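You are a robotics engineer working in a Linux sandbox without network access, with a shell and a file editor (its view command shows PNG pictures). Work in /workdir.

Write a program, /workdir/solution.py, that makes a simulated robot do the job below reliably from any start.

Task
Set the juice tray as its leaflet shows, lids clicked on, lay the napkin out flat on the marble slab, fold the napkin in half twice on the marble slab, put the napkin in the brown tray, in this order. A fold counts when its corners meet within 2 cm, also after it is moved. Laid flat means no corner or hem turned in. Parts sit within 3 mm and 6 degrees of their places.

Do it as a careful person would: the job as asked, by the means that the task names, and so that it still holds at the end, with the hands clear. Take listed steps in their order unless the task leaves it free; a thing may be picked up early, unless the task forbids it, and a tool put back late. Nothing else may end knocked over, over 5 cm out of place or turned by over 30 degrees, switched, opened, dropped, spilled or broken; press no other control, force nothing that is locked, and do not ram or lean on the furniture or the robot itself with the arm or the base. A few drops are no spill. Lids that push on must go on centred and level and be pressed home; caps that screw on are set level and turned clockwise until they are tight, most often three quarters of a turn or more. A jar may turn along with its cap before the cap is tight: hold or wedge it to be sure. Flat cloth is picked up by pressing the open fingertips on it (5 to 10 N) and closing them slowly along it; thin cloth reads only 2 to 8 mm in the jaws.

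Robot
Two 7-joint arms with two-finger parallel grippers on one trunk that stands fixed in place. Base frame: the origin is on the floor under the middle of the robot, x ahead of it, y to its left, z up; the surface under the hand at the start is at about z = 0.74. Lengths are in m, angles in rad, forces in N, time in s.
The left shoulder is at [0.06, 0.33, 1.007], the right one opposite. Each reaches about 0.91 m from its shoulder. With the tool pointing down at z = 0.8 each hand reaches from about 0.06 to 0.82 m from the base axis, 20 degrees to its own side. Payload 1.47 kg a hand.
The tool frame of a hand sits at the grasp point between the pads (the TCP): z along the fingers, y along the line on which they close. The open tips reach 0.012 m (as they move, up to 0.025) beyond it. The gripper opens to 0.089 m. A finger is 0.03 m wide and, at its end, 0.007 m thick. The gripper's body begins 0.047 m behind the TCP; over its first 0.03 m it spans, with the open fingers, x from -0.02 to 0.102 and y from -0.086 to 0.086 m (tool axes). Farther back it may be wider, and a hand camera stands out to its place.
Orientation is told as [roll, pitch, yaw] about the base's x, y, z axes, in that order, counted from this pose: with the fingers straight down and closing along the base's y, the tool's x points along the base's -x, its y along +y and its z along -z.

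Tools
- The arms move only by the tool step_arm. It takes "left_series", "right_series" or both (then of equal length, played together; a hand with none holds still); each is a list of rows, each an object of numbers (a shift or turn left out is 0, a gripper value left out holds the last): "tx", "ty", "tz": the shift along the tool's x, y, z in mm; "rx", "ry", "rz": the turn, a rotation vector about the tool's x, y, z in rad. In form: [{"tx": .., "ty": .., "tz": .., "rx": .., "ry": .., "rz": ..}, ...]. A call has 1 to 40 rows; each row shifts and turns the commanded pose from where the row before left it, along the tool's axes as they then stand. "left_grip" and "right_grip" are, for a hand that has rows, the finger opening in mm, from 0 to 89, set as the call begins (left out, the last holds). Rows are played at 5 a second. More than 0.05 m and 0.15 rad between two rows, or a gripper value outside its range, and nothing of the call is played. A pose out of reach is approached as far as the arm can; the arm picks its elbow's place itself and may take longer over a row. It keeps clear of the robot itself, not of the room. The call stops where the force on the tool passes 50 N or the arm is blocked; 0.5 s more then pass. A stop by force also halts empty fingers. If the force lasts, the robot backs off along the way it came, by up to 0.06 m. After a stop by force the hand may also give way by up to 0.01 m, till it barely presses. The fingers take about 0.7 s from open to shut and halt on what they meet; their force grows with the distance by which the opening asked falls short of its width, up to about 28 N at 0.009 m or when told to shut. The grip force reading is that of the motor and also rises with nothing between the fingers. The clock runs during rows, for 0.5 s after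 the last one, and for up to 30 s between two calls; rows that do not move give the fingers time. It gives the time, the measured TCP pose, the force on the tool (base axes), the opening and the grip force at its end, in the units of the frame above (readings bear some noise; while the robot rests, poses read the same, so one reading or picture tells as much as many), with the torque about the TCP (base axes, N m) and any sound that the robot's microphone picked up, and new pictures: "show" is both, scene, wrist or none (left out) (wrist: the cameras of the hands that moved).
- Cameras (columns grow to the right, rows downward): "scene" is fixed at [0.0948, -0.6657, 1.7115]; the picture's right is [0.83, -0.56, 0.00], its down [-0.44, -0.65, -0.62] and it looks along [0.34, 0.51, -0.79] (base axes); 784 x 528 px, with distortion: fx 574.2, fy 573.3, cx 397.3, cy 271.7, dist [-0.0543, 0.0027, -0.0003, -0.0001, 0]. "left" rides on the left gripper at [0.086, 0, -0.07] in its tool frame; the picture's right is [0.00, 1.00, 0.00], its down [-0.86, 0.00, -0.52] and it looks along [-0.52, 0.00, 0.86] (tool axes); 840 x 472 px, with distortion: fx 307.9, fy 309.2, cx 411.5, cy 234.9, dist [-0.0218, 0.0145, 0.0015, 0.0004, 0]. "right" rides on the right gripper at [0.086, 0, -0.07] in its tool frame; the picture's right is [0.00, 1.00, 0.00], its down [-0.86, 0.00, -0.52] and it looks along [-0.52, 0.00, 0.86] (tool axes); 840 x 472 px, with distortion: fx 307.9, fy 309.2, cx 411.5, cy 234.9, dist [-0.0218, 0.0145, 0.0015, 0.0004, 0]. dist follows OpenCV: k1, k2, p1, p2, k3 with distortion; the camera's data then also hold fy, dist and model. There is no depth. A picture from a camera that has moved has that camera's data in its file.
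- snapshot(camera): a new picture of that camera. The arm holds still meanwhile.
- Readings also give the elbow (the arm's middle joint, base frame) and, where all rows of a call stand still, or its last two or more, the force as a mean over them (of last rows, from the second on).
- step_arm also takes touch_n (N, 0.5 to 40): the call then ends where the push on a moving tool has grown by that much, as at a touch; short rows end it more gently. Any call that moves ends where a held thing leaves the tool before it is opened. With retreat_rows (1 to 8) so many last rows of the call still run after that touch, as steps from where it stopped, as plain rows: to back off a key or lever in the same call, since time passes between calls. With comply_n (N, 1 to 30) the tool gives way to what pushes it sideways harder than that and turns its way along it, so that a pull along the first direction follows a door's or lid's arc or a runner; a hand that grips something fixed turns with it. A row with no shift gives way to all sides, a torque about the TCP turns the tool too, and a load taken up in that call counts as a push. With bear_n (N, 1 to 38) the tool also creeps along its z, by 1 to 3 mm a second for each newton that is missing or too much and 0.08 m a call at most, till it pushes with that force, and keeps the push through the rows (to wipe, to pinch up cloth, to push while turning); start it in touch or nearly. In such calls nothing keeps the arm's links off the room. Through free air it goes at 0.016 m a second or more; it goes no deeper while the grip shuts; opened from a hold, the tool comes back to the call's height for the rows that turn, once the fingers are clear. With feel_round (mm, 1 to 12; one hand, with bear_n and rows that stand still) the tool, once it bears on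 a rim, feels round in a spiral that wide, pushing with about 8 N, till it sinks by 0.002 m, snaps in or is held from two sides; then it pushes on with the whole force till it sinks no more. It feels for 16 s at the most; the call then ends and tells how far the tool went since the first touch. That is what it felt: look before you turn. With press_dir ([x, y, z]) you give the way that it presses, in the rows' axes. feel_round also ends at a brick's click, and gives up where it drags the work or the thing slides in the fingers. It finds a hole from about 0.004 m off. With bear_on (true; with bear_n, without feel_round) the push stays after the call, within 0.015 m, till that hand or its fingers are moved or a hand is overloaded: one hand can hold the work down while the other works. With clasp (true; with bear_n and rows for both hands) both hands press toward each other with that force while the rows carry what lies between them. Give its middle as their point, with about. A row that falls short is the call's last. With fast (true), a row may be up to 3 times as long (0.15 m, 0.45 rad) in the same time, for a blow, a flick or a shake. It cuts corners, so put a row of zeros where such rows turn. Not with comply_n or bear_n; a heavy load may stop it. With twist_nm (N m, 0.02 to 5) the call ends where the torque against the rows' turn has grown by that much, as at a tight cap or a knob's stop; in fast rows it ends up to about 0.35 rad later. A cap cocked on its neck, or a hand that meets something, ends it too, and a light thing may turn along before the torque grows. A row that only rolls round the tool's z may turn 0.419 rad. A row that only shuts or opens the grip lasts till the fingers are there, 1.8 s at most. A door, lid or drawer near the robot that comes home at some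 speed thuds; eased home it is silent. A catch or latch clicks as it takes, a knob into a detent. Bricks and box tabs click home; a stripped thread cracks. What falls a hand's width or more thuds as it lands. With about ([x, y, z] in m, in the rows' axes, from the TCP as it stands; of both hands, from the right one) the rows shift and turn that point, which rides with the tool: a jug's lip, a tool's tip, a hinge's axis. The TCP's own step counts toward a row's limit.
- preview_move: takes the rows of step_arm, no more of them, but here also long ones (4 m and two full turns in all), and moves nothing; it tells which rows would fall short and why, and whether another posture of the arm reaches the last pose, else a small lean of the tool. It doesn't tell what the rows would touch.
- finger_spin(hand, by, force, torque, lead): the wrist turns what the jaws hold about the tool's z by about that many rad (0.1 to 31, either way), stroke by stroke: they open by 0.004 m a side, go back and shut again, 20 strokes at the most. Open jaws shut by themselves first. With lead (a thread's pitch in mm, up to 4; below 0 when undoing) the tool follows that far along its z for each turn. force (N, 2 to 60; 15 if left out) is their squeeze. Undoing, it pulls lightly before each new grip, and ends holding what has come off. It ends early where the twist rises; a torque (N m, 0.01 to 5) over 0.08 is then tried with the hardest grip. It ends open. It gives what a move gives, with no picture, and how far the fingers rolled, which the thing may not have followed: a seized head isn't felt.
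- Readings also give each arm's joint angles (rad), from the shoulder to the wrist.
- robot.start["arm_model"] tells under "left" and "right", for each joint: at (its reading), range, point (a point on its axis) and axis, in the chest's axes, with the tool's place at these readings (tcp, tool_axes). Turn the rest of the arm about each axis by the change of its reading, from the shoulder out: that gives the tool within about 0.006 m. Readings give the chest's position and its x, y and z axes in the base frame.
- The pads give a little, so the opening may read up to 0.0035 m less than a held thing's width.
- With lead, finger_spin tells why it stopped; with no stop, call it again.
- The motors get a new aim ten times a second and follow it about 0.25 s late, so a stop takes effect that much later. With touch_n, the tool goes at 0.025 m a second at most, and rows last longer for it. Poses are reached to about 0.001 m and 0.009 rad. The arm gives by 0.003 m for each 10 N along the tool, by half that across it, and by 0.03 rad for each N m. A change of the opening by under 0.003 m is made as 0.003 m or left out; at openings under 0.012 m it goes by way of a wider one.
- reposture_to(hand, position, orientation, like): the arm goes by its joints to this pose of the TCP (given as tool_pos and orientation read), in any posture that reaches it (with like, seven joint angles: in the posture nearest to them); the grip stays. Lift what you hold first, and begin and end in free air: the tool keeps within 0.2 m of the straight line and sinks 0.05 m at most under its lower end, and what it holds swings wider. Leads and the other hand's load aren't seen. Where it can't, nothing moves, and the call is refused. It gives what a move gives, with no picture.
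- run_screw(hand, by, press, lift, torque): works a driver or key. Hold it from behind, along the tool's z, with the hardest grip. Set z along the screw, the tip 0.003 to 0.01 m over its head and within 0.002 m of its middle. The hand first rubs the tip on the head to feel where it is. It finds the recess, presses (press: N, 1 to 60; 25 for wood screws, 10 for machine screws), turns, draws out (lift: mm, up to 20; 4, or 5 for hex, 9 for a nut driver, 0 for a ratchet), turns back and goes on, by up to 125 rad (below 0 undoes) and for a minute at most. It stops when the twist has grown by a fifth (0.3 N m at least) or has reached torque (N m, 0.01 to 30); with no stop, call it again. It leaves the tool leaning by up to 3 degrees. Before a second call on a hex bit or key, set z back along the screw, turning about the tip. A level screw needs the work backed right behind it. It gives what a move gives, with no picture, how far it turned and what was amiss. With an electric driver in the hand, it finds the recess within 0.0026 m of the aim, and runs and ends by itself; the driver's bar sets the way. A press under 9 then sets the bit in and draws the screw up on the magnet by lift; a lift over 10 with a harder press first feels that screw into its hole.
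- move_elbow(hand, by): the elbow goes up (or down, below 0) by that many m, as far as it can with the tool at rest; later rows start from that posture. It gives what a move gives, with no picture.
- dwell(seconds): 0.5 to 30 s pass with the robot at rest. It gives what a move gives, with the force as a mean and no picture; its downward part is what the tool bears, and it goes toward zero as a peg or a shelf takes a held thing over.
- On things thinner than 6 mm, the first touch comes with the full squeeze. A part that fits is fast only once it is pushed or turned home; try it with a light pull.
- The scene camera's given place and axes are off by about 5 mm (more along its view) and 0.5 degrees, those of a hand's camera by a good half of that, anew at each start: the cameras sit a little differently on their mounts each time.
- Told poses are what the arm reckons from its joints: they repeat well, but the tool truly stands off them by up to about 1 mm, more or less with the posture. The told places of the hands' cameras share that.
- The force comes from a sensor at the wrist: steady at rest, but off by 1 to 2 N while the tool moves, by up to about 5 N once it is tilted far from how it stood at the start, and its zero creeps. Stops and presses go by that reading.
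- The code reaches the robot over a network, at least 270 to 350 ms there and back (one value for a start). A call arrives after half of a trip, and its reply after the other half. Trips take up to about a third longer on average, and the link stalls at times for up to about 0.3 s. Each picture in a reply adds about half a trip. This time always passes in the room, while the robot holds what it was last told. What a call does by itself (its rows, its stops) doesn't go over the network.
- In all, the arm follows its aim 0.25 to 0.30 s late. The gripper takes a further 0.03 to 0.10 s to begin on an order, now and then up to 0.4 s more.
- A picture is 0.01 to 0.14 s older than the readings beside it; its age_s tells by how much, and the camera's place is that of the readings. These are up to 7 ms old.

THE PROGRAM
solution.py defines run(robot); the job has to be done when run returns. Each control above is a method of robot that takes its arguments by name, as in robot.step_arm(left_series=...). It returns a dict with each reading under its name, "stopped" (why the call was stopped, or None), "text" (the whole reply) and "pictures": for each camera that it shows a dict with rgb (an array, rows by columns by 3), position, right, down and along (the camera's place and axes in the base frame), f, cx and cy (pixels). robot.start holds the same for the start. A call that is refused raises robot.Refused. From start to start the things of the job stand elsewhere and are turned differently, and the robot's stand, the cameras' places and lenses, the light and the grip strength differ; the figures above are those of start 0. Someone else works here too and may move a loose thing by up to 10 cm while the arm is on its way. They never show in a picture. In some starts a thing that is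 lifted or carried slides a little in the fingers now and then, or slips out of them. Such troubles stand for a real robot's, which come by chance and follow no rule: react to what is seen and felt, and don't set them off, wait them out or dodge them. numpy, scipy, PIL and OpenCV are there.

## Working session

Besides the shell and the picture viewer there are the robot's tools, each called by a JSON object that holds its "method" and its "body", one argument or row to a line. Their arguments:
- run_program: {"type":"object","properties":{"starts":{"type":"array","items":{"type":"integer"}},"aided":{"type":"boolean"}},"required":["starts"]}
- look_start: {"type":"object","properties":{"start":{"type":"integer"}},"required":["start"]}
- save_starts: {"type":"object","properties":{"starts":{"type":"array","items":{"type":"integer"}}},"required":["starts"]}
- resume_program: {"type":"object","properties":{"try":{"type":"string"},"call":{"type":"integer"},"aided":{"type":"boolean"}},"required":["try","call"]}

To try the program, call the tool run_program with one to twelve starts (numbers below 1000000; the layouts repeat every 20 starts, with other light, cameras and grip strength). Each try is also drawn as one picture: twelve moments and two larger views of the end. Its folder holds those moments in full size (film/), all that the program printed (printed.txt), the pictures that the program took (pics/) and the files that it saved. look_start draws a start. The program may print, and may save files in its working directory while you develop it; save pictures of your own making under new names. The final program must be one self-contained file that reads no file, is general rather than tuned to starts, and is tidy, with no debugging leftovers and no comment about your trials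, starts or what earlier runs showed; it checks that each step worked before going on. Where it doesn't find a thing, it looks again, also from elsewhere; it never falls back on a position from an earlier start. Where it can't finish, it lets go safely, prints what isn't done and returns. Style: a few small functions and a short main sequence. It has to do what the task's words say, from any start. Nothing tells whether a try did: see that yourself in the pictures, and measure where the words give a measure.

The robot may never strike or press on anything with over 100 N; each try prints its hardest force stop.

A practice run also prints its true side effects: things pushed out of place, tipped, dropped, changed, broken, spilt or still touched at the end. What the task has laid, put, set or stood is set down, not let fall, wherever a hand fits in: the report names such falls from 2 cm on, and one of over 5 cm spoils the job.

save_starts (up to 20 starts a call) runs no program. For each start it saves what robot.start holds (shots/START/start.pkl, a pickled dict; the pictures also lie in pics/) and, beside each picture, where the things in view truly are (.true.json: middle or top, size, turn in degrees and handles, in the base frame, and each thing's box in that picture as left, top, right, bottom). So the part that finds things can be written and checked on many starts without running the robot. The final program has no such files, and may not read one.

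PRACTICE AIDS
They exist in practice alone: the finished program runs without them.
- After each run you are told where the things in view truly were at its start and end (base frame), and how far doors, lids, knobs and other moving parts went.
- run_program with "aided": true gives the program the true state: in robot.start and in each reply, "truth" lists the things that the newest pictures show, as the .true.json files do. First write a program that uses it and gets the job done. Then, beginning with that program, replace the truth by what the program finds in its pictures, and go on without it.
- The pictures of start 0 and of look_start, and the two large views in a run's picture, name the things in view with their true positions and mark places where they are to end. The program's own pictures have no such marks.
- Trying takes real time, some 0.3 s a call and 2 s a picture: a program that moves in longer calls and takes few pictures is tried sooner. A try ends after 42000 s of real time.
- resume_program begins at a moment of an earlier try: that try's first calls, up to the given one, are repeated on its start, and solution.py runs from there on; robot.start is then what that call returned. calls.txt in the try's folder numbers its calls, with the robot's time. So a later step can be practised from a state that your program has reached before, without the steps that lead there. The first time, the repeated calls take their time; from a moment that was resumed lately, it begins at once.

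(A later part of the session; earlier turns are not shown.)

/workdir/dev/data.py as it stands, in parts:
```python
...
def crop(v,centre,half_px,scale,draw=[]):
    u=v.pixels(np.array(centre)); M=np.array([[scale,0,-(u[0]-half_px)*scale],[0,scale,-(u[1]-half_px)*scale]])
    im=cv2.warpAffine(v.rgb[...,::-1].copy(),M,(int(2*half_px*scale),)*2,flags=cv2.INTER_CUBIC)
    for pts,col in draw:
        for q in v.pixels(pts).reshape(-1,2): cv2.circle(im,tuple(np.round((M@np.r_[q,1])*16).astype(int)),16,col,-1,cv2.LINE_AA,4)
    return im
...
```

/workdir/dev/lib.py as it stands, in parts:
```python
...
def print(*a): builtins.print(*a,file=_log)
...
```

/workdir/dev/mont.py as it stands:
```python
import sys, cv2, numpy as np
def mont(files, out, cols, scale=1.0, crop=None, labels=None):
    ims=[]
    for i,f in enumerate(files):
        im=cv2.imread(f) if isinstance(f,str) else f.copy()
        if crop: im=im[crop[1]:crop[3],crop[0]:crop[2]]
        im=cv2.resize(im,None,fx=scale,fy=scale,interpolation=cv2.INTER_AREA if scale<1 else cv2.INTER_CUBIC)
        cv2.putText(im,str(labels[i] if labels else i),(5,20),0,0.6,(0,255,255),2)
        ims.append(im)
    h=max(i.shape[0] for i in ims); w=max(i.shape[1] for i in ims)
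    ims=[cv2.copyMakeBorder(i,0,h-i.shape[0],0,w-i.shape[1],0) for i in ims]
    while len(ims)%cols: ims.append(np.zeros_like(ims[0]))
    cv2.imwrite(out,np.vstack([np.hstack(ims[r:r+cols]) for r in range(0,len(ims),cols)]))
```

{"method": "run_program", "body": {
  "starts": [104,105,106,107,108,109,110,111,112,113,114,115],
  "aided": false
}}

```text
start 104: the program ran to its end; ended at 696 s after 347 calls; force stops 0; side effects: none; picture: runs/067_start104/film.png
truly, at the start (base frame, m): white spice shaker middle [0.335, -0.13, 0.767], turned -156.0 degrees; green juice cup middle [0.336, 0.022, 0.782], turned 125.0 degrees; steel straw middle [0.505, -0.371, 0.82], turned -63.0 degrees; orange juice cup middle [0.308, -0.255, 0.782], turned 179.0 degrees; steel straw middle [0.544, -0.351, 0.82], turned -63.0 degrees; green cup lid middle [0.352, -0.345, 0.754], turned -109.0 degrees; orange cup lid middle [0.385, -0.253, 0.754], turned -102.0 degrees; napkin middle [0.6, 0.241, 0.759], its own corners [[0.69, 0.269, 0.758], [0.707, 0.205, 0.741], [0.58, 0.111, 0.756], [0.558, 0.313, 0.761]], 34% lying open; marble slab top [0.465, 0.225, 0.74], turned -90.0 degrees; brown tray top [0.545, -0.085, 0.746], turned -90.0 degrees; brown tray middle [0.545, -0.14, 0.751], turned -90.0 degrees; steel straw holder middle [0.525, -0.361, 0.762], turned -63.0 degrees; black pulp beaker middle [0.355, -0.422, 0.767], turned -90.0 degrees; green pusher middle [0.52, -0.46, 0.781], turned -90.0 degrees; green froth sieve middle [0.44, -0.455, 0.752], turned -90.0 degrees
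truly, at the end (base frame, m): white spice shaker middle [0.545, -0.242, 0.773], turned 170.0 degrees; green juice cup middle [0.61, -0.242, 0.788], turned 83.0 degrees; orange juice cup middle [0.479, -0.243, 0.788], turned 176.0 degrees; steel straw middle [0.478, -0.243, 0.822], turned -85.0 degrees; orange cup lid middle [0.479, -0.243, 0.839], turned 103.0 degrees; napkin middle [0.541, -0.082, 0.749], its own corners [[0.474, -0.016, 0.748], [0.473, -0.022, 0.747], [0.476, -0.021, 0.747], [0.477, -0.019, 0.749]], 25% lying open; marble slab top [0.465, 0.225, 0.74], turned -90.0 degrees; brown tray top [0.545, -0.085, 0.746], turned -90.0 degrees; clear shot beaker middle [0.355, -0.507, 0.767], turned -90.0 degrees; black pulp beaker middle [0.355, -0.422, 0.767], turned -90.0 degrees; clear juicing bowl middle [0.38, -0.65, 0.767], turned -90.0 degrees; green froth sieve middle [0.44, -0.455, 0.752], turned -90.0 degrees; orange shaft seal middle [0.455, -0.535, 0.746], turned -90.0 degrees; green pusher middle [0.52, -0.46, 0.781], turned -90.0 degrees; red juicer base middle [0.565, -0.685, 0.805], turned -90.0 degrees; steel straw holder middle [0.525, -0.361, 0.762], turned -63.0 degrees
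The tray is set and the folded napkin lies in it.

start 105: the program ran to its end; ended at 710 s after 337 calls; force stops 0; side effects: none; picture: runs/067_start105/film.png
truly, at the start (base frame, m): white spice shaker middle [0.465, -0.314, 0.767], turned 37.0 degrees; green juice cup middle [0.388, 0.086, 0.783], turned -8.0 degrees; steel straw middle [0.527, -0.324, 0.82], turned -87.0 degrees; orange juice cup middle [0.345, -0.016, 0.782], turned 60.0 degrees; steel straw middle [0.571, -0.321, 0.82], turned -87.0 degrees; green cup lid middle [0.356, -0.298, 0.754], turned 89.0 degrees; orange cup lid middle [0.373, -0.116, 0.754], turned -103.0 degrees; napkin middle [0.665, 0.306, 0.759], its own corners [[0.735, 0.372, 0.741], [0.776, 0.311, 0.741], [0.656, 0.164, 0.776], [0.558, 0.367, 0.741]], 39% lying open; marble slab top [0.465, 0.275, 0.74], turned -90.0 degrees; brown tray top [0.545, -0.035, 0.746], turned -90.0 degrees; white wiper cage middle [0.37, -0.755, 0.771], turned -70.0 degrees; red juicer base middle [0.565, -0.635, 0.805], turned -90.0 degrees; amber auger middle [0.48, -0.785, 0.773], turned -65.0 degrees; clear juicing bowl middle [0.38, -0.6, 0.767], turned -90.0 degrees; steel strainer cone middle [0.415, -0.857, 0.776], turned -90.0 degrees; orange shaft seal middle [0.455, -0.485, 0.746], turned -90.0 degrees
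truly, at the end (base frame, m): white spice shaker middle [0.546, -0.192, 0.773], turned -113.0 degrees; green juice cup middle [0.61, -0.191, 0.788], turned -47.0 degrees; steel straw middle [0.609, -0.192, 0.822], turned -74.0 degrees; orange juice cup middle [0.478, -0.192, 0.788], turned 31.0 degrees; steel straw middle [0.477, -0.192, 0.823], turned -85.0 degrees; green cup lid middle [0.61, -0.191, 0.839], turned 178.0 degrees; orange cup lid middle [0.478, -0.192, 0.839], turned 121.0 degrees; napkin middle [0.546, -0.026, 0.749], its own corners [[0.476, 0.037, 0.748], [0.482, 0.037, 0.747], [0.485, 0.038, 0.747], [0.479, 0.033, 0.749]], 27% lying open; marble slab top [0.465, 0.275, 0.74], turned -90.0 degrees; brown tray top [0.545, -0.035, 0.746], turned -90.0 degrees; clear shot beaker middle [0.355, -0.457, 0.767], turned -90.0 degrees; clear juicing bowl middle [0.38, -0.6, 0.767], turned -90.0 degrees; black pulp beaker middle [0.355, -0.372, 0.767], turned -90.0 degrees; orange shaft seal middle [0.455, -0.485, 0.746], turned -90.0 degrees; green froth sieve middle [0.44, -0.405, 0.752], turned -90.0 degrees; green pusher middle [0.52, -0.41, 0.781], turned -90.0 degrees
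The tray is set and the folded napkin lies in it.

start 106: the program ran to its end; ended at 1960 s after 927 calls; force stops 0; side effects: none; picture: runs/067_start106/film.png
truly, at the start (base frame, m): white spice shaker middle [0.387, -0.349, 0.767], turned -137.0 degrees; green juice cup middle [0.298, 0.041, 0.783], turned 108.0 degrees; steel straw middle [0.494, -0.344, 0.82], turned -109.0 degrees; orange juice cup middle [0.289, -0.081, 0.782], turned -117.0 degrees; steel straw middle [0.536, -0.358, 0.82], turned -109.0 degrees; green cup lid middle [0.294, -0.329, 0.754], turned -140.0 degrees; orange cup lid middle [0.327, -0.218, 0.754], turned 178.0 degrees; napkin middle [0.586, 0.253, 0.759], its own corners [[0.686, 0.294, 0.741], [0.66, 0.211, 0.741], [0.531, 0.123, 0.742], [0.516, 0.345, 0.741]], 35% lying open; marble slab top [0.415, 0.225, 0.74], turned -90.0 degrees; brown tray top [0.495, -0.085, 0.746], turned -90.0 degrees; brown tray middle [0.495, -0.14, 0.751], turned -90.0 degrees; steel straw holder middle [0.515, -0.351, 0.762], turned -109.0 degrees; green pusher middle [0.47, -0.46, 0.781], turned -90.0 degrees; black pulp beaker middle [0.305, -0.422, 0.767], turned -90.0 degrees; green froth sieve middle [0.39, -0.455, 0.752], turned -90.0 degrees; leaflet middle [0.763, -0.162, 0.873], turned -101.0 degrees
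truly, at the end (base frame, m): white spice shaker middle [0.496, -0.241, 0.773], turned 79.0 degrees; green juice cup middle [0.561, -0.241, 0.788], turned 60.0 degrees; orange juice cup middle [0.428, -0.243, 0.788], turned -151.0 degrees; steel straw middle [0.428, -0.243, 0.822], turned -78.0 degrees; green cup lid middle [0.561, -0.241, 0.839], turned -70.0 degrees; orange cup lid middle [0.428, -0.243, 0.839], turned 64.0 degrees; napkin middle [0.426, 0.23, 0.744], its own corners [[0.491, 0.363, 0.743], [0.493, 0.094, 0.742], [0.49, 0.095, 0.741], [0.48, 0.365, 0.746]], 50% lying open; marble slab top [0.415, 0.225, 0.74], turned -90.0 degrees; brown tray top [0.495, -0.085, 0.746], turned -90.0 degrees; clear shot beaker middle [0.305, -0.507, 0.767], turned -90.0 degrees; black pulp beaker middle [0.305, -0.422, 0.767], turned -90.0 degrees; green froth sieve middle [0.39, -0.455, 0.752], turned -90.0 degrees; orange shaft seal middle [0.405, -0.535, 0.746], turned -90.0 degrees; green pusher middle [0.47, -0.46, 0.781], turned -90.0 degrees; clear juicing bowl middle [0.33, -0.65, 0.767], turned -90.0 degrees; red juicer base middle [0.515, -0.685, 0.805], turned -90.0 degrees
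The fingers lost the napkin or did not get it.
The fingers lost the napkin or did not get it.
The fingers lost the napkin or did not get it.
Not finished: the napkin is not folded and in the tray; the steps after that are not done either.

start 107: the program ran to its end; ended at 655 s after 336 calls; force stops 0; side effects: none; picture: runs/067_start107/film.png
truly, at the start (base frame, m): white spice shaker middle [0.487, -0.423, 0.767], turned 169.0 degrees; green juice cup middle [0.209, -0.042, 0.782], turned 42.0 degrees; steel straw middle [0.387, -0.398, 0.82], turned -82.0 degrees; orange juice cup middle [0.252, -0.136, 0.782], turned -69.0 degrees; steel straw middle [0.431, -0.392, 0.82], turned -82.0 degrees; green cup lid middle [0.287, -0.329, 0.754], turned -74.0 degrees; orange cup lid middle [0.235, -0.245, 0.754], turned -88.0 degrees; napkin middle [0.519, 0.201, 0.755], its own corners [[0.593, 0.254, 0.757], [0.625, 0.206, 0.741], [0.556, 0.066, 0.747], [0.391, 0.229, 0.741]], 41% lying open; marble slab top [0.365, 0.175, 0.74], turned -90.0 degrees; brown tray top [0.445, -0.135, 0.746], turned -90.0 degrees; steel straw holder middle [0.409, -0.395, 0.762], turned -82.0 degrees; green pusher middle [0.42, -0.51, 0.781], turned -90.0 degrees; red feed hopper middle [0.515, -0.525, 0.76], turned -90.0 degrees; green froth sieve middle [0.34, -0.505, 0.752], turned -90.0 degrees; brown tray middle [0.445, -0.19, 0.751], turned -90.0 degrees; black pulp beaker middle [0.255, -0.472, 0.767], turned -90.0 degrees
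truly, at the end (base frame, m): white spice shaker middle [0.444, -0.292, 0.773], turned -110.0 degrees; green juice cup middle [0.508, -0.293, 0.788], turned -15.0 degrees; steel straw middle [0.508, -0.294, 0.822], turned -67.0 degrees; orange juice cup middle [0.376, -0.292, 0.788], turned -61.0 degrees; steel straw middle [0.375, -0.293, 0.823], turned -89.0 degrees; green cup lid middle [0.508, -0.293, 0.839], turned -73.0 degrees; orange cup lid middle [0.376, -0.292, 0.839], turned -110.0 degrees; napkin middle [0.444, -0.13, 0.749], its own corners [[0.376, -0.065, 0.748], [0.38, -0.066, 0.747], [0.384, -0.065, 0.747], [0.377, -0.067, 0.749]], 26% lying open; marble slab top [0.365, 0.175, 0.74], turned -90.0 degrees; brown tray top [0.444, -0.135, 0.746], turned -90.0 degrees; green pusher middle [0.42, -0.51, 0.781], turned -90.0 degrees; green froth sieve middle [0.34, -0.505, 0.752], turned -90.0 degrees; clear shot beaker middle [0.255, -0.557, 0.767], turned -90.0 degrees; black pulp beaker middle [0.255, -0.472, 0.767], turned -90.0 degrees; orange shaft seal middle [0.355, -0.585, 0.746], turned -90.0 degrees; steel straw holder middle [0.409, -0.395, 0.762], turned -82.0 degrees
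The tray is set and the folded napkin lies in it.

start 108: the program ran to its end; ended at 754 s after 375 calls; force stops 0; side effects: none; picture: runs/067_start108/film.png
truly, at the start (base frame, m): white spice shaker middle [0.615, -0.302, 0.767], turned -12.0 degrees; green juice cup middle [0.361, -0.009, 0.782], turned 137.0 degrees; steel straw middle [0.512, -0.303, 0.82], turned -102.0 degrees; orange juice cup middle [0.327, -0.109, 0.782], turned -176.0 degrees; steel straw middle [0.555, -0.312, 0.82], turned -102.0 degrees; green cup lid middle [0.323, -0.262, 0.754], turned 59.0 degrees; orange cup lid middle [0.434, -0.326, 0.754], turned -9.0 degrees; napkin middle [0.651, 0.337, 0.755], its own corners [[0.705, 0.415, 0.751], [0.761, 0.356, 0.741], [0.705, 0.202, 0.741], [0.531, 0.348, 0.741]], 41% lying open; marble slab top [0.465, 0.275, 0.74], turned -90.0 degrees; brown tray top [0.545, -0.035, 0.746], turned -90.0 degrees; steel straw holder middle [0.534, -0.308, 0.762], turned -102.0 degrees; green pusher middle [0.52, -0.41, 0.781], turned -90.0 degrees; brown tray middle [0.545, -0.09, 0.751], turned -90.0 degrees; green froth sieve middle [0.44, -0.405, 0.752], turned -90.0 degrees; black pulp beaker middle [0.355, -0.372, 0.767], turned -90.0 degrees; red feed hopper middle [0.615, -0.425, 0.76], turned -90.0 degrees
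truly, at the end (base frame, m): white spice shaker middle [0.545, -0.192, 0.773], turned 23.0 degrees; green juice cup middle [0.61, -0.193, 0.788], turned 105.0 degrees; steel straw middle [0.478, -0.192, 0.822], turned -88.0 degrees; orange juice cup middle [0.478, -0.192, 0.788], turned -121.0 degrees; orange cup lid middle [0.478, -0.192, 0.839], turned 138.0 degrees; napkin middle [0.548, -0.03, 0.749], its own corners [[0.486, 0.034, 0.747], [0.488, 0.034, 0.747], [0.478, 0.03, 0.749], [0.479, 0.032, 0.748]], 27% lying open; marble slab top [0.465, 0.275, 0.74], turned -90.0 degrees; brown tray top [0.545, -0.035, 0.746], turned -90.0 degrees; clear shot beaker middle [0.355, -0.457, 0.767], turned -90.0 degrees; clear juicing bowl middle [0.38, -0.6, 0.767], turned -90.0 degrees; black pulp beaker middle [0.355, -0.372, 0.767], turned -90.0 degrees; orange shaft seal middle [0.455, -0.485, 0.746], turned -90.0 degrees; green froth sieve middle [0.44, -0.405, 0.752], turned -90.0 degrees; green pusher middle [0.52, -0.41, 0.781], turned -90.0 degrees; white wiper cage middle [0.37, -0.755, 0.771], turned -70.0 degrees; red juicer base middle [0.565, -0.635, 0.805], turned -90.0 degrees
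The fingers lost the napkin or did not get it.
The tray is set and the folded napkin lies in it.

start 109: the program ran to its end; ended at 686 s after 348 calls; force stops 0; side effects: none; picture: runs/067_start109/film.png
truly, at the start (base frame, m): white spice shaker middle [0.299, -0.192, 0.767], turned -48.0 degrees; green juice cup middle [0.357, 0.044, 0.783], turned 18.0 degrees; steel straw middle [0.559, -0.375, 0.82], turned -76.0 degrees; orange juice cup middle [0.331, -0.077, 0.782], turned -60.0 degrees; steel straw middle [0.602, -0.364, 0.82], turned -76.0 degrees; green cup lid middle [0.387, -0.289, 0.754], turned -159.0 degrees; orange cup lid middle [0.374, -0.182, 0.754], turned -102.0 degrees; napkin middle [0.702, 0.231, 0.756], its own corners [[0.776, 0.314, 0.741], [0.8, 0.232, 0.741], [0.72, 0.097, 0.747], [0.593, 0.261, 0.742]], 33% lying open; marble slab top [0.465, 0.225, 0.74], turned -90.0 degrees; brown tray top [0.545, -0.085, 0.746], turned -90.0 degrees; black pulp beaker middle [0.355, -0.422, 0.767], turned -90.0 degrees; brown tray middle [0.545, -0.14, 0.751], turned -90.0 degrees; green pusher middle [0.52, -0.46, 0.781], turned -90.0 degrees; green froth sieve middle [0.44, -0.455, 0.752], turned -90.0 degrees; steel straw holder middle [0.581, -0.369, 0.762], turned -76.0 degrees; clear shot beaker middle [0.355, -0.507, 0.767], turned -90.0 degrees
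truly, at the end (base frame, m): white spice shaker middle [0.546, -0.242, 0.773], turned -177.0 degrees; green juice cup middle [0.611, -0.243, 0.788], turned -24.0 degrees; steel straw middle [0.477, -0.243, 0.822], turned -89.0 degrees; orange juice cup middle [0.477, -0.243, 0.788], turned -91.0 degrees; steel straw middle [0.611, -0.244, 0.822], turned -63.0 degrees; green cup lid middle [0.611, -0.243, 0.839], turned -21.0 degrees; orange cup lid middle [0.477, -0.243, 0.839], turned 157.0 degrees; napkin middle [0.545, -0.08, 0.749], its own corners [[0.477, -0.014, 0.748], [0.478, -0.019, 0.747], [0.481, -0.017, 0.747], [0.479, -0.017, 0.749]], 27% lying open; marble slab top [0.465, 0.225, 0.74], turned -90.0 degrees; brown tray top [0.545, -0.085, 0.746], turned -90.0 degrees; clear shot beaker middle [0.355, -0.507, 0.767], turned -90.0 degrees; black pulp beaker middle [0.355, -0.422, 0.767], turned -90.0 degrees; clear juicing bowl middle [0.38, -0.65, 0.767], turned -90.0 degrees; green froth sieve middle [0.44, -0.455, 0.752], turned -90.0 degrees; orange shaft seal middle [0.455, -0.535, 0.746], turned -90.0 degrees; green pusher middle [0.52, -0.46, 0.781], turned -90.0 degrees
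The tray is set and the folded napkin lies in it.

start 110: the program ran to its end; ended at 678 s after 343 calls; force stops 0; side effects: none; picture: runs/067_start110/film.png
truly, at the start (base frame, m): white spice shaker middle [0.614, -0.407, 0.767], turned -146.0 degrees; green juice cup middle [0.427, -0.007, 0.783], turned -180.0 degrees; steel straw middle [0.504, -0.43, 0.82], turned -72.0 degrees; orange juice cup middle [0.336, -0.054, 0.782], turned 54.0 degrees; steel straw middle [0.546, -0.416, 0.82], turned -72.0 degrees; green cup lid middle [0.423, -0.333, 0.754], turned -64.0 degrees; orange cup lid middle [0.404, -0.236, 0.754], turned -113.0 degrees; napkin middle [0.723, 0.229, 0.756], its own corners [[0.825, 0.267, 0.741], [0.819, 0.181, 0.742], [0.633, 0.101, 0.769], [0.68, 0.334, 0.741]], 40% lying open; marble slab top [0.515, 0.175, 0.74], turned -90.0 degrees; brown tray top [0.595, -0.135, 0.746], turned -90.0 degrees; brown tray middle [0.595, -0.19, 0.751], turned -90.0 degrees; black pulp beaker middle [0.405, -0.472, 0.767], turned -90.0 degrees; steel straw holder middle [0.525, -0.423, 0.762], turned -72.0 degrees; green froth sieve middle [0.49, -0.505, 0.752], turned -90.0 degrees
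truly, at the end (base frame, m): white spice shaker middle [0.596, -0.291, 0.773], turned 167.0 degrees; green juice cup middle [0.66, -0.291, 0.788], turned 143.0 degrees; orange juice cup middle [0.528, -0.292, 0.788], turned -54.0 degrees; steel straw middle [0.527, -0.292, 0.823], turned -96.0 degrees; green cup lid middle [0.66, -0.291, 0.839], turned 75.0 degrees; orange cup lid middle [0.528, -0.292, 0.839], turned 146.0 degrees; napkin middle [0.599, -0.132, 0.749], its own corners [[0.529, -0.067, 0.748], [0.534, -0.069, 0.747], [0.536, -0.068, 0.747], [0.53, -0.073, 0.749]], 27% lying open; marble slab top [0.515, 0.175, 0.74], turned -90.0 degrees; clear shot beaker middle [0.405, -0.557, 0.767], turned -90.0 degrees; black pulp beaker middle [0.405, -0.472, 0.767], turned -90.0 degrees; green froth sieve middle [0.49, -0.505, 0.752], turned -90.0 degrees; green pusher middle [0.57, -0.51, 0.781], turned -90.0 degrees; steel straw holder middle [0.525, -0.423, 0.762], turned -72.0 degrees; red feed hopper middle [0.665, -0.525, 0.76], turned -90.0 degrees; red juicer base middle [0.615, -0.735, 0.805], turned -90.0 degrees
The tray is set and the folded napkin lies in it.

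start 111: the program ran to its end; ended at 671 s after 338 calls; force stops 0; side effects: none; picture: runs/067_start111/film.png
truly, at the start (base frame, m): white spice shaker middle [0.728, -0.39, 0.767], turned -52.0 degrees; green juice cup middle [0.361, -0.05, 0.782], turned -85.0 degrees; steel straw middle [0.497, -0.417, 0.82], turned -94.0 degrees; orange juice cup middle [0.378, -0.154, 0.782], turned 97.0 degrees; steel straw middle [0.541, -0.419, 0.82], turned -94.0 degrees; green cup lid middle [0.378, -0.333, 0.754], turned 15.0 degrees; orange cup lid middle [0.353, -0.236, 0.754], turned 167.0 degrees; napkin middle [0.641, 0.227, 0.759], its own corners [[0.735, 0.262, 0.742], [0.711, 0.163, 0.741], [0.564, 0.111, 0.784], [0.581, 0.319, 0.741]], 38% lying open; marble slab top [0.465, 0.175, 0.74], turned -90.0 degrees; brown tray top [0.545, -0.135, 0.746], turned -90.0 degrees; brown tray middle [0.545, -0.19, 0.751], turned -90.0 degrees; black pulp beaker middle [0.355, -0.472, 0.767], turned -90.0 degrees; steel straw holder middle [0.519, -0.418, 0.762], turned -94.0 degrees; green froth sieve middle [0.44, -0.505, 0.752], turned -90.0 degrees; green pusher middle [0.52, -0.51, 0.781], turned -90.0 degrees; clear shot beaker middle [0.355, -0.557, 0.767], turned -90.0 degrees
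truly, at the end (base frame, m): white spice shaker middle [0.546, -0.291, 0.773], turned 92.0 degrees; green juice cup middle [0.61, -0.291, 0.788], turned -123.0 degrees; steel straw middle [0.609, -0.292, 0.823], turned -78.0 degrees; orange juice cup middle [0.478, -0.292, 0.788], turned 44.0 degrees; steel straw middle [0.478, -0.291, 0.822], turned -85.0 degrees; green cup lid middle [0.61, -0.291, 0.839], turned 163.0 degrees; orange cup lid middle [0.478, -0.292, 0.839], turned 67.0 degrees; napkin middle [0.546, -0.127, 0.749], its own corners [[0.479, -0.062, 0.748], [0.478, -0.066, 0.747], [0.482, -0.063, 0.747], [0.482, -0.068, 0.749]], 27% lying open; marble slab top [0.465, 0.175, 0.74], turned -90.0 degrees; brown tray top [0.545, -0.135, 0.746], turned -90.0 degrees; clear shot beaker middle [0.355, -0.557, 0.767], turned -90.0 degrees; black pulp beaker middle [0.355, -0.472, 0.767], turned -90.0 degrees; green froth sieve middle [0.44, -0.505, 0.752], turned -90.0 degrees; orange shaft seal middle [0.455, -0.585, 0.746], turned -90.0 degrees; green pusher middle [0.52, -0.51, 0.781], turned -90.0 degrees; clear juicing bowl middle [0.38, -0.7, 0.767], turned -90.0 degrees
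The tray is set and the folded napkin lies in it.

start 112: the program ran to its end; ended at 663 s after 336 calls; force stops 0; side effects: none; picture: runs/067_start112/film.png
truly, at the start (base frame, m): white spice shaker middle [0.356, -0.357, 0.767], turned -60.0 degrees; green juice cup middle [0.335, 0.039, 0.783], turned 72.0 degrees; steel straw middle [0.445, -0.33, 0.82], turned -114.0 degrees; orange juice cup middle [0.334, -0.077, 0.782], turned -90.0 degrees; steel straw middle [0.486, -0.348, 0.82], turned -114.0 degrees; green cup lid middle [0.354, -0.274, 0.754], turned -89.0 degrees; orange cup lid middle [0.33, -0.191, 0.754], turned -11.0 degrees; napkin middle [0.638, 0.246, 0.759], its own corners [[0.727, 0.285, 0.742], [0.708, 0.188, 0.741], [0.585, 0.112, 0.763], [0.561, 0.339, 0.741]], 39% lying open; marble slab top [0.465, 0.225, 0.74], turned -90.0 degrees; brown tray top [0.515, -0.064, 0.746], turned -89.0 degrees; steel straw holder middle [0.466, -0.339, 0.762], turned -114.0 degrees; leaflet middle [0.774, -0.155, 0.873], turned -86.0 degrees; brown tray middle [0.516, -0.119, 0.751], turned -89.0 degrees; green pusher middle [0.52, -0.46, 0.781], turned -90.0 degrees; red feed hopper middle [0.615, -0.475, 0.76], turned -90.0 degrees; green froth sieve middle [0.44, -0.455, 0.752], turned -90.0 degrees
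truly, at the end (base frame, m): white spice shaker middle [0.517, -0.221, 0.773], turned 26.0 degrees; green juice cup middle [0.582, -0.22, 0.788], turned 31.0 degrees; steel straw middle [0.581, -0.22, 0.822], turned -102.0 degrees; orange juice cup middle [0.451, -0.223, 0.788], turned -119.0 degrees; steel straw middle [0.451, -0.223, 0.822], turned -89.0 degrees; green cup lid middle [0.582, -0.22, 0.839], turned 31.0 degrees; orange cup lid middle [0.451, -0.223, 0.839], turned -129.0 degrees; napkin middle [0.52, -0.057, 0.749], its own corners [[0.447, 0.006, 0.748], [0.455, 0.005, 0.747], [0.459, 0.006, 0.747], [0.449, 0.001, 0.749]], 27% lying open; marble slab top [0.465, 0.225, 0.74], turned -90.0 degrees; brown tray top [0.515, -0.064, 0.746], turned -89.0 degrees; clear shot beaker middle [0.355, -0.507, 0.767], turned -90.0 degrees; black pulp beaker middle [0.355, -0.422, 0.767], turned -90.0 degrees; clear juicing bowl middle [0.38, -0.65, 0.767], turned -90.0 degrees; green froth sieve middle [0.44, -0.455, 0.752], turned -90.0 degrees; orange shaft seal middle [0.455, -0.535, 0.746], turned -90.0 degrees; green pusher middle [0.52, -0.46, 0.781], turned -90.0 degrees
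The tray is set and the folded napkin lies in it.

start 113: the program ran to its end; ended at 841 s after 394 calls; force stops 0; side effects: none; picture: runs/067_start113/film.png
truly, at the start (base frame, m): white spice shaker middle [0.44, -0.41, 0.767], turned -24.0 degrees; green juice cup middle [0.353, -0.019, 0.783], turned 37.0 degrees; steel straw middle [0.564, -0.398, 0.82], turned -103.0 degrees; orange juice cup middle [0.343, -0.107, 0.782], turned -97.0 degrees; steel straw middle [0.606, -0.408, 0.82], turned -103.0 degrees; green cup lid middle [0.344, -0.377, 0.754], turned -13.0 degrees; orange cup lid middle [0.351, -0.26, 0.754], turned -86.0 degrees; napkin middle [0.664, 0.198, 0.757], its own corners [[0.756, 0.261, 0.744], [0.77, 0.177, 0.747], [0.667, 0.067, 0.777], [0.562, 0.25, 0.741]], 37% lying open; marble slab top [0.465, 0.175, 0.74], turned -90.0 degrees; brown tray top [0.545, -0.135, 0.746], turned -90.0 degrees; steel straw holder middle [0.585, -0.403, 0.762], turned -103.0 degrees; brown tray middle [0.545, -0.19, 0.751], turned -90.0 degrees; green pusher middle [0.52, -0.51, 0.781], turned -90.0 degrees; red feed hopper middle [0.615, -0.525, 0.76], turned -90.0 degrees; leaflet middle [0.812, -0.191, 0.873], turned -85.0 degrees; green froth sieve middle [0.44, -0.505, 0.752], turned -90.0 degrees
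truly, at the end (base frame, m): white spice shaker middle [0.544, -0.292, 0.773], turned 175.0 degrees; green juice cup middle [0.609, -0.292, 0.788], turned -6.0 degrees; steel straw middle [0.477, -0.292, 0.822], turned 44.0 degrees; orange juice cup middle [0.477, -0.292, 0.788], turned -154.0 degrees; steel straw middle [0.608, -0.292, 0.822], turned -86.0 degrees; green cup lid middle [0.609, -0.292, 0.839], turned -7.0 degrees; orange cup lid middle [0.477, -0.292, 0.839], turned -69.0 degrees; napkin middle [0.547, -0.128, 0.749], its own corners [[0.479, -0.064, 0.748], [0.48, -0.063, 0.748], [0.484, -0.063, 0.747], [0.483, -0.068, 0.75]], 27% lying open; marble slab top [0.465, 0.175, 0.74], turned -90.0 degrees; brown tray top [0.545, -0.135, 0.746], turned -90.0 degrees; clear shot beaker middle [0.355, -0.557, 0.767], turned -90.0 degrees; black pulp beaker middle [0.355, -0.472, 0.767], turned -90.0 degrees; green froth sieve middle [0.44, -0.505, 0.752], turned -90.0 degrees; orange shaft seal middle [0.455, -0.585, 0.746], turned -90.0 degrees; green pusher middle [0.52, -0.51, 0.781], turned -90.0 degrees; clear juicing bowl middle [0.38, -0.7, 0.767], turned -90.0 degrees
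The shaker slipped out of the fingers.
The orange lid slipped out of the fingers.
The tray is set and the folded napkin lies in it.

start 114: the program ran to its end; ended at 664 s after 325 calls; force stops 0; side effects: none; picture: runs/067_start114/film.png
truly, at the start (base frame, m): white spice shaker middle [0.311, -0.286, 0.767], turned 95.0 degrees; green juice cup middle [0.276, 0.044, 0.782], turned 133.0 degrees; steel straw middle [0.489, -0.339, 0.82], turned -71.0 degrees; orange juice cup middle [0.262, -0.05, 0.782], turned -130.0 degrees; steel straw middle [0.53, -0.325, 0.82], turned -71.0 degrees; green cup lid middle [0.217, -0.261, 0.754], turned -123.0 degrees; orange cup lid middle [0.267, -0.149, 0.754], turned -83.0 degrees; napkin middle [0.585, 0.291, 0.755], its own corners [[0.648, 0.351, 0.779], [0.697, 0.286, 0.741], [0.615, 0.173, 0.766], [0.47, 0.331, 0.741]], 41% lying open; marble slab top [0.365, 0.275, 0.74], turned -90.0 degrees; brown tray top [0.445, -0.035, 0.746], turned -90.0 degrees; brown tray middle [0.445, -0.09, 0.751], turned -90.0 degrees; steel straw holder middle [0.51, -0.332, 0.762], turned -71.0 degrees; leaflet middle [0.723, -0.054, 0.873], turned -81.0 degrees; green pusher middle [0.42, -0.41, 0.781], turned -90.0 degrees; green froth sieve middle [0.34, -0.405, 0.752], turned -90.0 degrees; red feed hopper middle [0.515, -0.425, 0.76], turned -90.0 degrees
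truly, at the end (base frame, m): white spice shaker middle [0.444, -0.193, 0.773], turned 0.0 degrees; green juice cup middle [0.507, -0.192, 0.788], turned 94.0 degrees; steel straw middle [0.507, -0.192, 0.822], turned -52.0 degrees; orange juice cup middle [0.376, -0.192, 0.788], turned 169.0 degrees; steel straw middle [0.376, -0.191, 0.822], turned -86.0 degrees; green cup lid middle [0.507, -0.192, 0.839], turned -149.0 degrees; orange cup lid middle [0.376, -0.192, 0.839], turned 167.0 degrees; napkin middle [0.446, -0.025, 0.749], its own corners [[0.377, 0.038, 0.748], [0.382, 0.038, 0.747], [0.384, 0.04, 0.747], [0.378, 0.034, 0.749]], 27% lying open; marble slab top [0.365, 0.275, 0.74], turned -90.0 degrees; brown tray top [0.444, -0.035, 0.746], turned -90.0 degrees; clear juicing bowl middle [0.28, -0.6, 0.767], turned -90.0 degrees; clear shot beaker middle [0.255, -0.457, 0.767], turned -90.0 degrees; orange shaft seal middle [0.355, -0.485, 0.746], turned -90.0 degrees; green pusher middle [0.42, -0.41, 0.781], turned -90.0 degrees; green froth sieve middle [0.34, -0.405, 0.752], turned -90.0 degrees; red juicer base middle [0.465, -0.635, 0.805], turned -90.0 degrees
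The tray is set and the folded napkin lies in it.

start 115: the program ran to its end; ended at 711 s after 349 calls; force stops 0; side effects: none; picture: runs/067_start115/film.png
truly, at the start (base frame, m): white spice shaker middle [0.505, -0.441, 0.767], turned 113.0 degrees; green juice cup middle [0.383, -0.034, 0.782], turned -99.0 degrees; steel straw middle [0.601, -0.429, 0.82], turned -82.0 degrees; orange juice cup middle [0.399, -0.115, 0.782], turned 3.0 degrees; steel straw middle [0.645, -0.423, 0.82], turned -82.0 degrees; green cup lid middle [0.423, -0.346, 0.754], turned -79.0 degrees; orange cup lid middle [0.414, -0.206, 0.754], turned 169.0 degrees; napkin middle [0.783, 0.226, 0.756], its own corners [[0.875, 0.277, 0.749], [0.891, 0.218, 0.754], [0.746, 0.089, 0.783], [0.693, 0.288, 0.741]], 38% lying open; marble slab top [0.515, 0.175, 0.74], turned -90.0 degrees; brown tray top [0.595, -0.135, 0.746], turned -90.0 degrees; black pulp beaker middle [0.405, -0.472, 0.767], turned -90.0 degrees; brown tray middle [0.595, -0.19, 0.751], turned -90.0 degrees; green froth sieve middle [0.49, -0.505, 0.752], turned -90.0 degrees; green pusher middle [0.57, -0.51, 0.781], turned -90.0 degrees; steel straw holder middle [0.623, -0.426, 0.762], turned -82.0 degrees; clear shot beaker middle [0.405, -0.557, 0.767], turned -90.0 degrees
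truly, at the end (base frame, m): white spice shaker middle [0.594, -0.292, 0.773], turned -171.0 degrees; green juice cup middle [0.66, -0.292, 0.788], turned -138.0 degrees; steel straw middle [0.659, -0.292, 0.822], turned -70.0 degrees; orange juice cup middle [0.527, -0.292, 0.788], turned -100.0 degrees; steel straw middle [0.527, -0.293, 0.822], turned -91.0 degrees; green cup lid middle [0.66, -0.292, 0.839], turned 64.0 degrees; orange cup lid middle [0.527, -0.292, 0.839], turned 87.0 degrees; napkin middle [0.6, -0.129, 0.752], its own corners [[0.541, -0.062, 0.749], [0.535, -0.065, 0.747], [0.537, -0.062, 0.747], [0.541, -0.073, 0.75]], 25% lying open; marble slab top [0.515, 0.175, 0.74], turned -90.0 degrees; brown tray top [0.595, -0.135, 0.746], turned -90.0 degrees; clear shot beaker middle [0.405, -0.557, 0.767], turned -90.0 degrees; black pulp beaker middle [0.405, -0.472, 0.767], turned -90.0 degrees; green froth sieve middle [0.49, -0.505, 0.752], turned -90.0 degrees; orange shaft seal middle [0.505, -0.585, 0.746], turned -90.0 degrees; clear juicing bowl middle [0.43, -0.7, 0.767], turned -90.0 degrees; green pusher middle [0.57, -0.51, 0.781], turned -90.0 degrees
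The tray is set and the folded napkin lies in it.
```

```bash
cd /workdir; cat dev/fv.py; ls runs/067_start106/pics | wc -l; ls runs/067_start106/pics | tail -70 | tr '\n' ' '; python - <<'E'
from PIL import Image
import glob
ims=[Image.open(sorted(glob.glob(f'/workdir/runs/067_start{s}/film/*.png'))[-1]).convert('RGB') for s in (104,108,110)]
W=Image.new('RGB',(sum(i.width for i in ims)*2//3,ims[0].height*2//3))
for k,i in enumerate(ims): W.paste(i.resize((i.width*2//3,i.height*2//3)),(k*i.width*2//3,0))
W.save('/workdir/dev/m2.png'); print(W.size)
E
```

```text
# fv.py 'RUNDIR:n1+n2,...' cols scale half -> top views from a final build's pics (negative numbers count from the end)
from n1 import *
ims=[];ls=[];h=int(sys.argv[4]) if len(sys.argv)>4 else 175
for spec in sys.argv[1].split(','):
    r,g=spec.split(':'); fs=sorted(glob.glob(f'/workdir/runs/{r}/pics/*.json'))
    for n in g.split('+'):
        fn=fs[int(n)]; p=json.load(open(fn)); p['rgb']=cv2.imread(fn[:-4]+'png')[...,::-1].copy()
        v=View(p,np.zeros(6)); s=Sheet(v,v.origin[:2]); s=Sheet(v,s.middle)
        im=np.clip(s.top-8,0,255).astype(np.uint8)[...,::-1].copy()
        ims.append(im[360-h:360+h,360-h:360+h][::-1,::-1].copy()); ls.append(r.split('start')[1]+' '+fn.split('/')[-1][:5]+' '+mm(s.sides()))
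mont(ims,'m1.png',int(sys.argv[2]),float(sys.argv[3]),labels=ls)
252
601_left.json 601_left.png 604_left.json 604_left.png 612_left.json 612_left.png 623_right.json 623_right.png 640_left.json 640_left.png 649_left.json 649_left.png 659_right.json 659_right.png 674_left.json 674_left.png 686_left.json 686_left.png 697_left.json 697_left.png 708_left.json 708_left.png 725_left.json 725_left.png 739_left.json 739_left.png 748_left.json 748_left.png 758_right.json 758_right.png 775_left.json 775_left.png 778_left.json 778_left.png 787_left.json 787_left.png 797_right.json 797_right.png 813_left.json 813_left.png 816_left.json 816_left.png 825_left.json 825_left.png 835_right.json 835_right.png 850_left.json 850_left.png 859_left.json 859_left.png 869_right.json 869_right.png 886_left.json 886_left.png 897_left.json 897_left.png 909_left.json 909_left.png 922_left.json 922_left.png 933_left.json 933_left.png 945_left.json 945_left.png 956_left.json 956_left.png 967_left.json 967_left.png 983_left.json 983_left.png (1280, 266)
```

View /workdir/dev/m2.png

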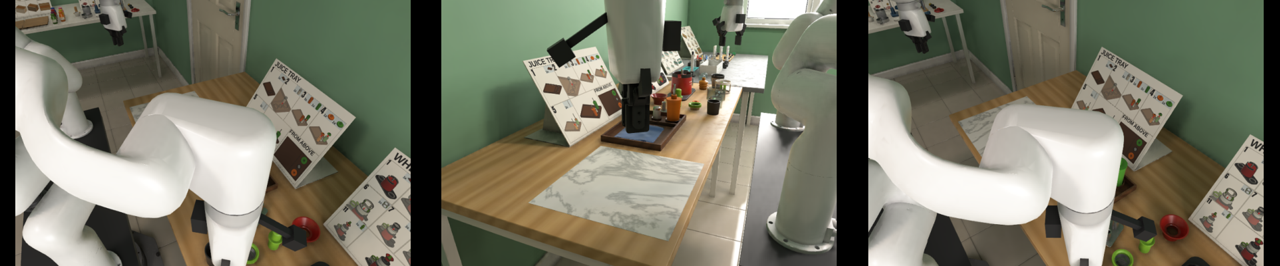

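```bash
cd /workdir && python - <<'E'
from PIL import Image
import glob
ims=[Image.open(sorted(glob.glob(f'/workdir/runs/067_start{s}/pics/*.png'))[-1]).convert('RGB') for s in (104,108,110)]
W=Image.new('RGB',(3*420,236))
for k,i in enumerate(ims): W.paste(i.resize((420,236)),(k*420,0))
W.save('/workdir/dev/m2.png')
E
cat dev/n1.py | head -30; ls runs/067_start106/pics/*.json | sed 's/.*\///;s/.json//' | awk '{printf "%d:%s ", NR-1, $0}' | cut -c640-1700
```

```text
import sys,glob,pickle,json,os
import sol
from sol import *
from mont import mont
def loadpic(fn):
    p=pickle.load(open(fn,'rb')); p['rgb']=cv2.imdecode(p['rgb'],1)[...,::-1].copy(); return p
_View=sol.View
def View(p,fix=None):
    told=np.array([p['right'],p['down'],p['along']]).T
    return _View(p,(np.array(p['position']),told),np.zeros(6) if fix is None else np.array(fix))
def tru(i):
    th={}
    for c in ['scene','left','right']:
        for t in json.load(open(f'/workdir/shots/{i}/pics/000_{c}.true.json'))['things']: th[t['name']]=t
    return th
def marble(run,h='l'): return [View(loadpic(f),np.zeros(6)) for f in sorted(glob.glob(f'/workdir/runs/{run}/*_{h}_marble.pkl'))]
RUNS={int(d.split('start')[1])%20:os.path.basename(d) for d in sorted(glob.glob('/workdir/runs/03[89]*')+glob.glob('/workdir/runs/040*'))}
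if __name__=='__main__':
    ims=[];ls=[]
    for k,run in sorted(RUNS.items()):
        th=tru(k); S=np.array(th['marble slab']['top'][:2] if 'top' in th['marble slab'] else th['marble slab']['centre'][:2])
        nap=[t for n,t in th.items() if 'napkin' in n][0]
        if k==0: print(nap)
        vs=marble(run,'l')+marble(run,'r')
        pts=lattice(S+(-0.2,-0.25),S+(0.45,0.3),0.002,TABLE+0.005)
        top=np.nan_to_num(mosaic(vs,pts)).astype(np.uint8)[...,::-1].copy()
        for i,c in enumerate(nap['own_corners']):
            q=((np.array(c[:2])-pts[0,0,:2])/0.002)[::-1]; cv2.circle(top,tuple(q.astype(int)),2,(0,0,255),-1)
        ims.append(top[::-1,::-1].copy()); ls.append(k)
    mont(ims,'m1.png',5,1.0,labels=ls)
9_right 51:204_right 52:211_right 53:214_right 54:217_right 55:220_right 56:224_right 57:229_right 58:236_right 59:242_left 60:245_left 61:249_left 62:260_right 63:276_left 64:288_left 65:300_left 66:312_left 67:329_left 68:338_left 69:350_left 70:358_left 71:373_left 72:382_left 73:392_right 74:411_left 75:414_left 76:422_left 77:433_right 78:448_left 79:460_left 80:471_left 81:483_left 82:500_left 83:508_left 84:520_left 85:528_left 86:543_left 87:546_left 88:562_left 89:571_left 90:585_right 91:601_left 92:604_left 93:612_left 94:623_right 95:640_left 96:649_left 97:659_right 98:674_left 99:686_left 100:697_left 101:708_left 102:725_left 103:739_left 104:748_left 105:758_right 106:775_left 107:778_left 108:787_left 109:797_right 110:813_left 111:816_left 112:825_left 113:835_right 114:850_left 115:859_left 116:869_right 117:886_left 118:897_left 119:909_left 120:922_left 121:933_left 122:945_left 123:956_left 124:967_left 125:983_left 
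```

View /workdir/dev/m2.png

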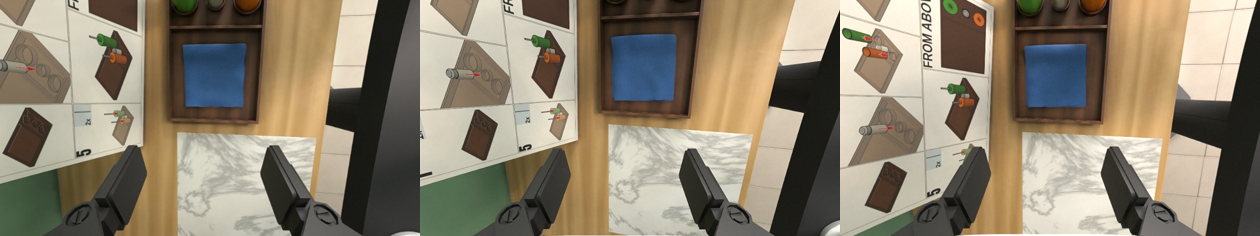

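```bash
cd /workdir && python - <<'E'
from PIL import Image
import glob
ims=[]
for s in (104,108,110):
    fs=sorted(glob.glob(f'/workdir/runs/067_start{s}/pics/*.png')); k=next(i for i,f in enumerate(fs) if i>30 and 'left' in f)
    ims.append(Image.open(fs[k-1]).convert('RGB').crop((210,0,630,300)))
W=Image.new('RGB',(3*420,300))
for k,i in enumerate(ims): W.paste(i,(k*420,0))
W.save('/workdir/dev/m2.png')
E
cd dev && python fv.py "067_start106:$(seq -s+ 60 91)" 8 0.42 190
```

```text
Traceback (most recent call last):
  File "/workdir/dev/fv.py", line 10, in <module>
    ims.append(im[360-h:360+h,360-h:360+h][::-1,::-1].copy()); ls.append(r.split('start')[1]+' '+fn.split('/')[-1][:5]+' '+mm(s.sides()))
                                                                                                                           ^^
NameError: name 'mm' is not defined. Did you mean: 'im'?
```

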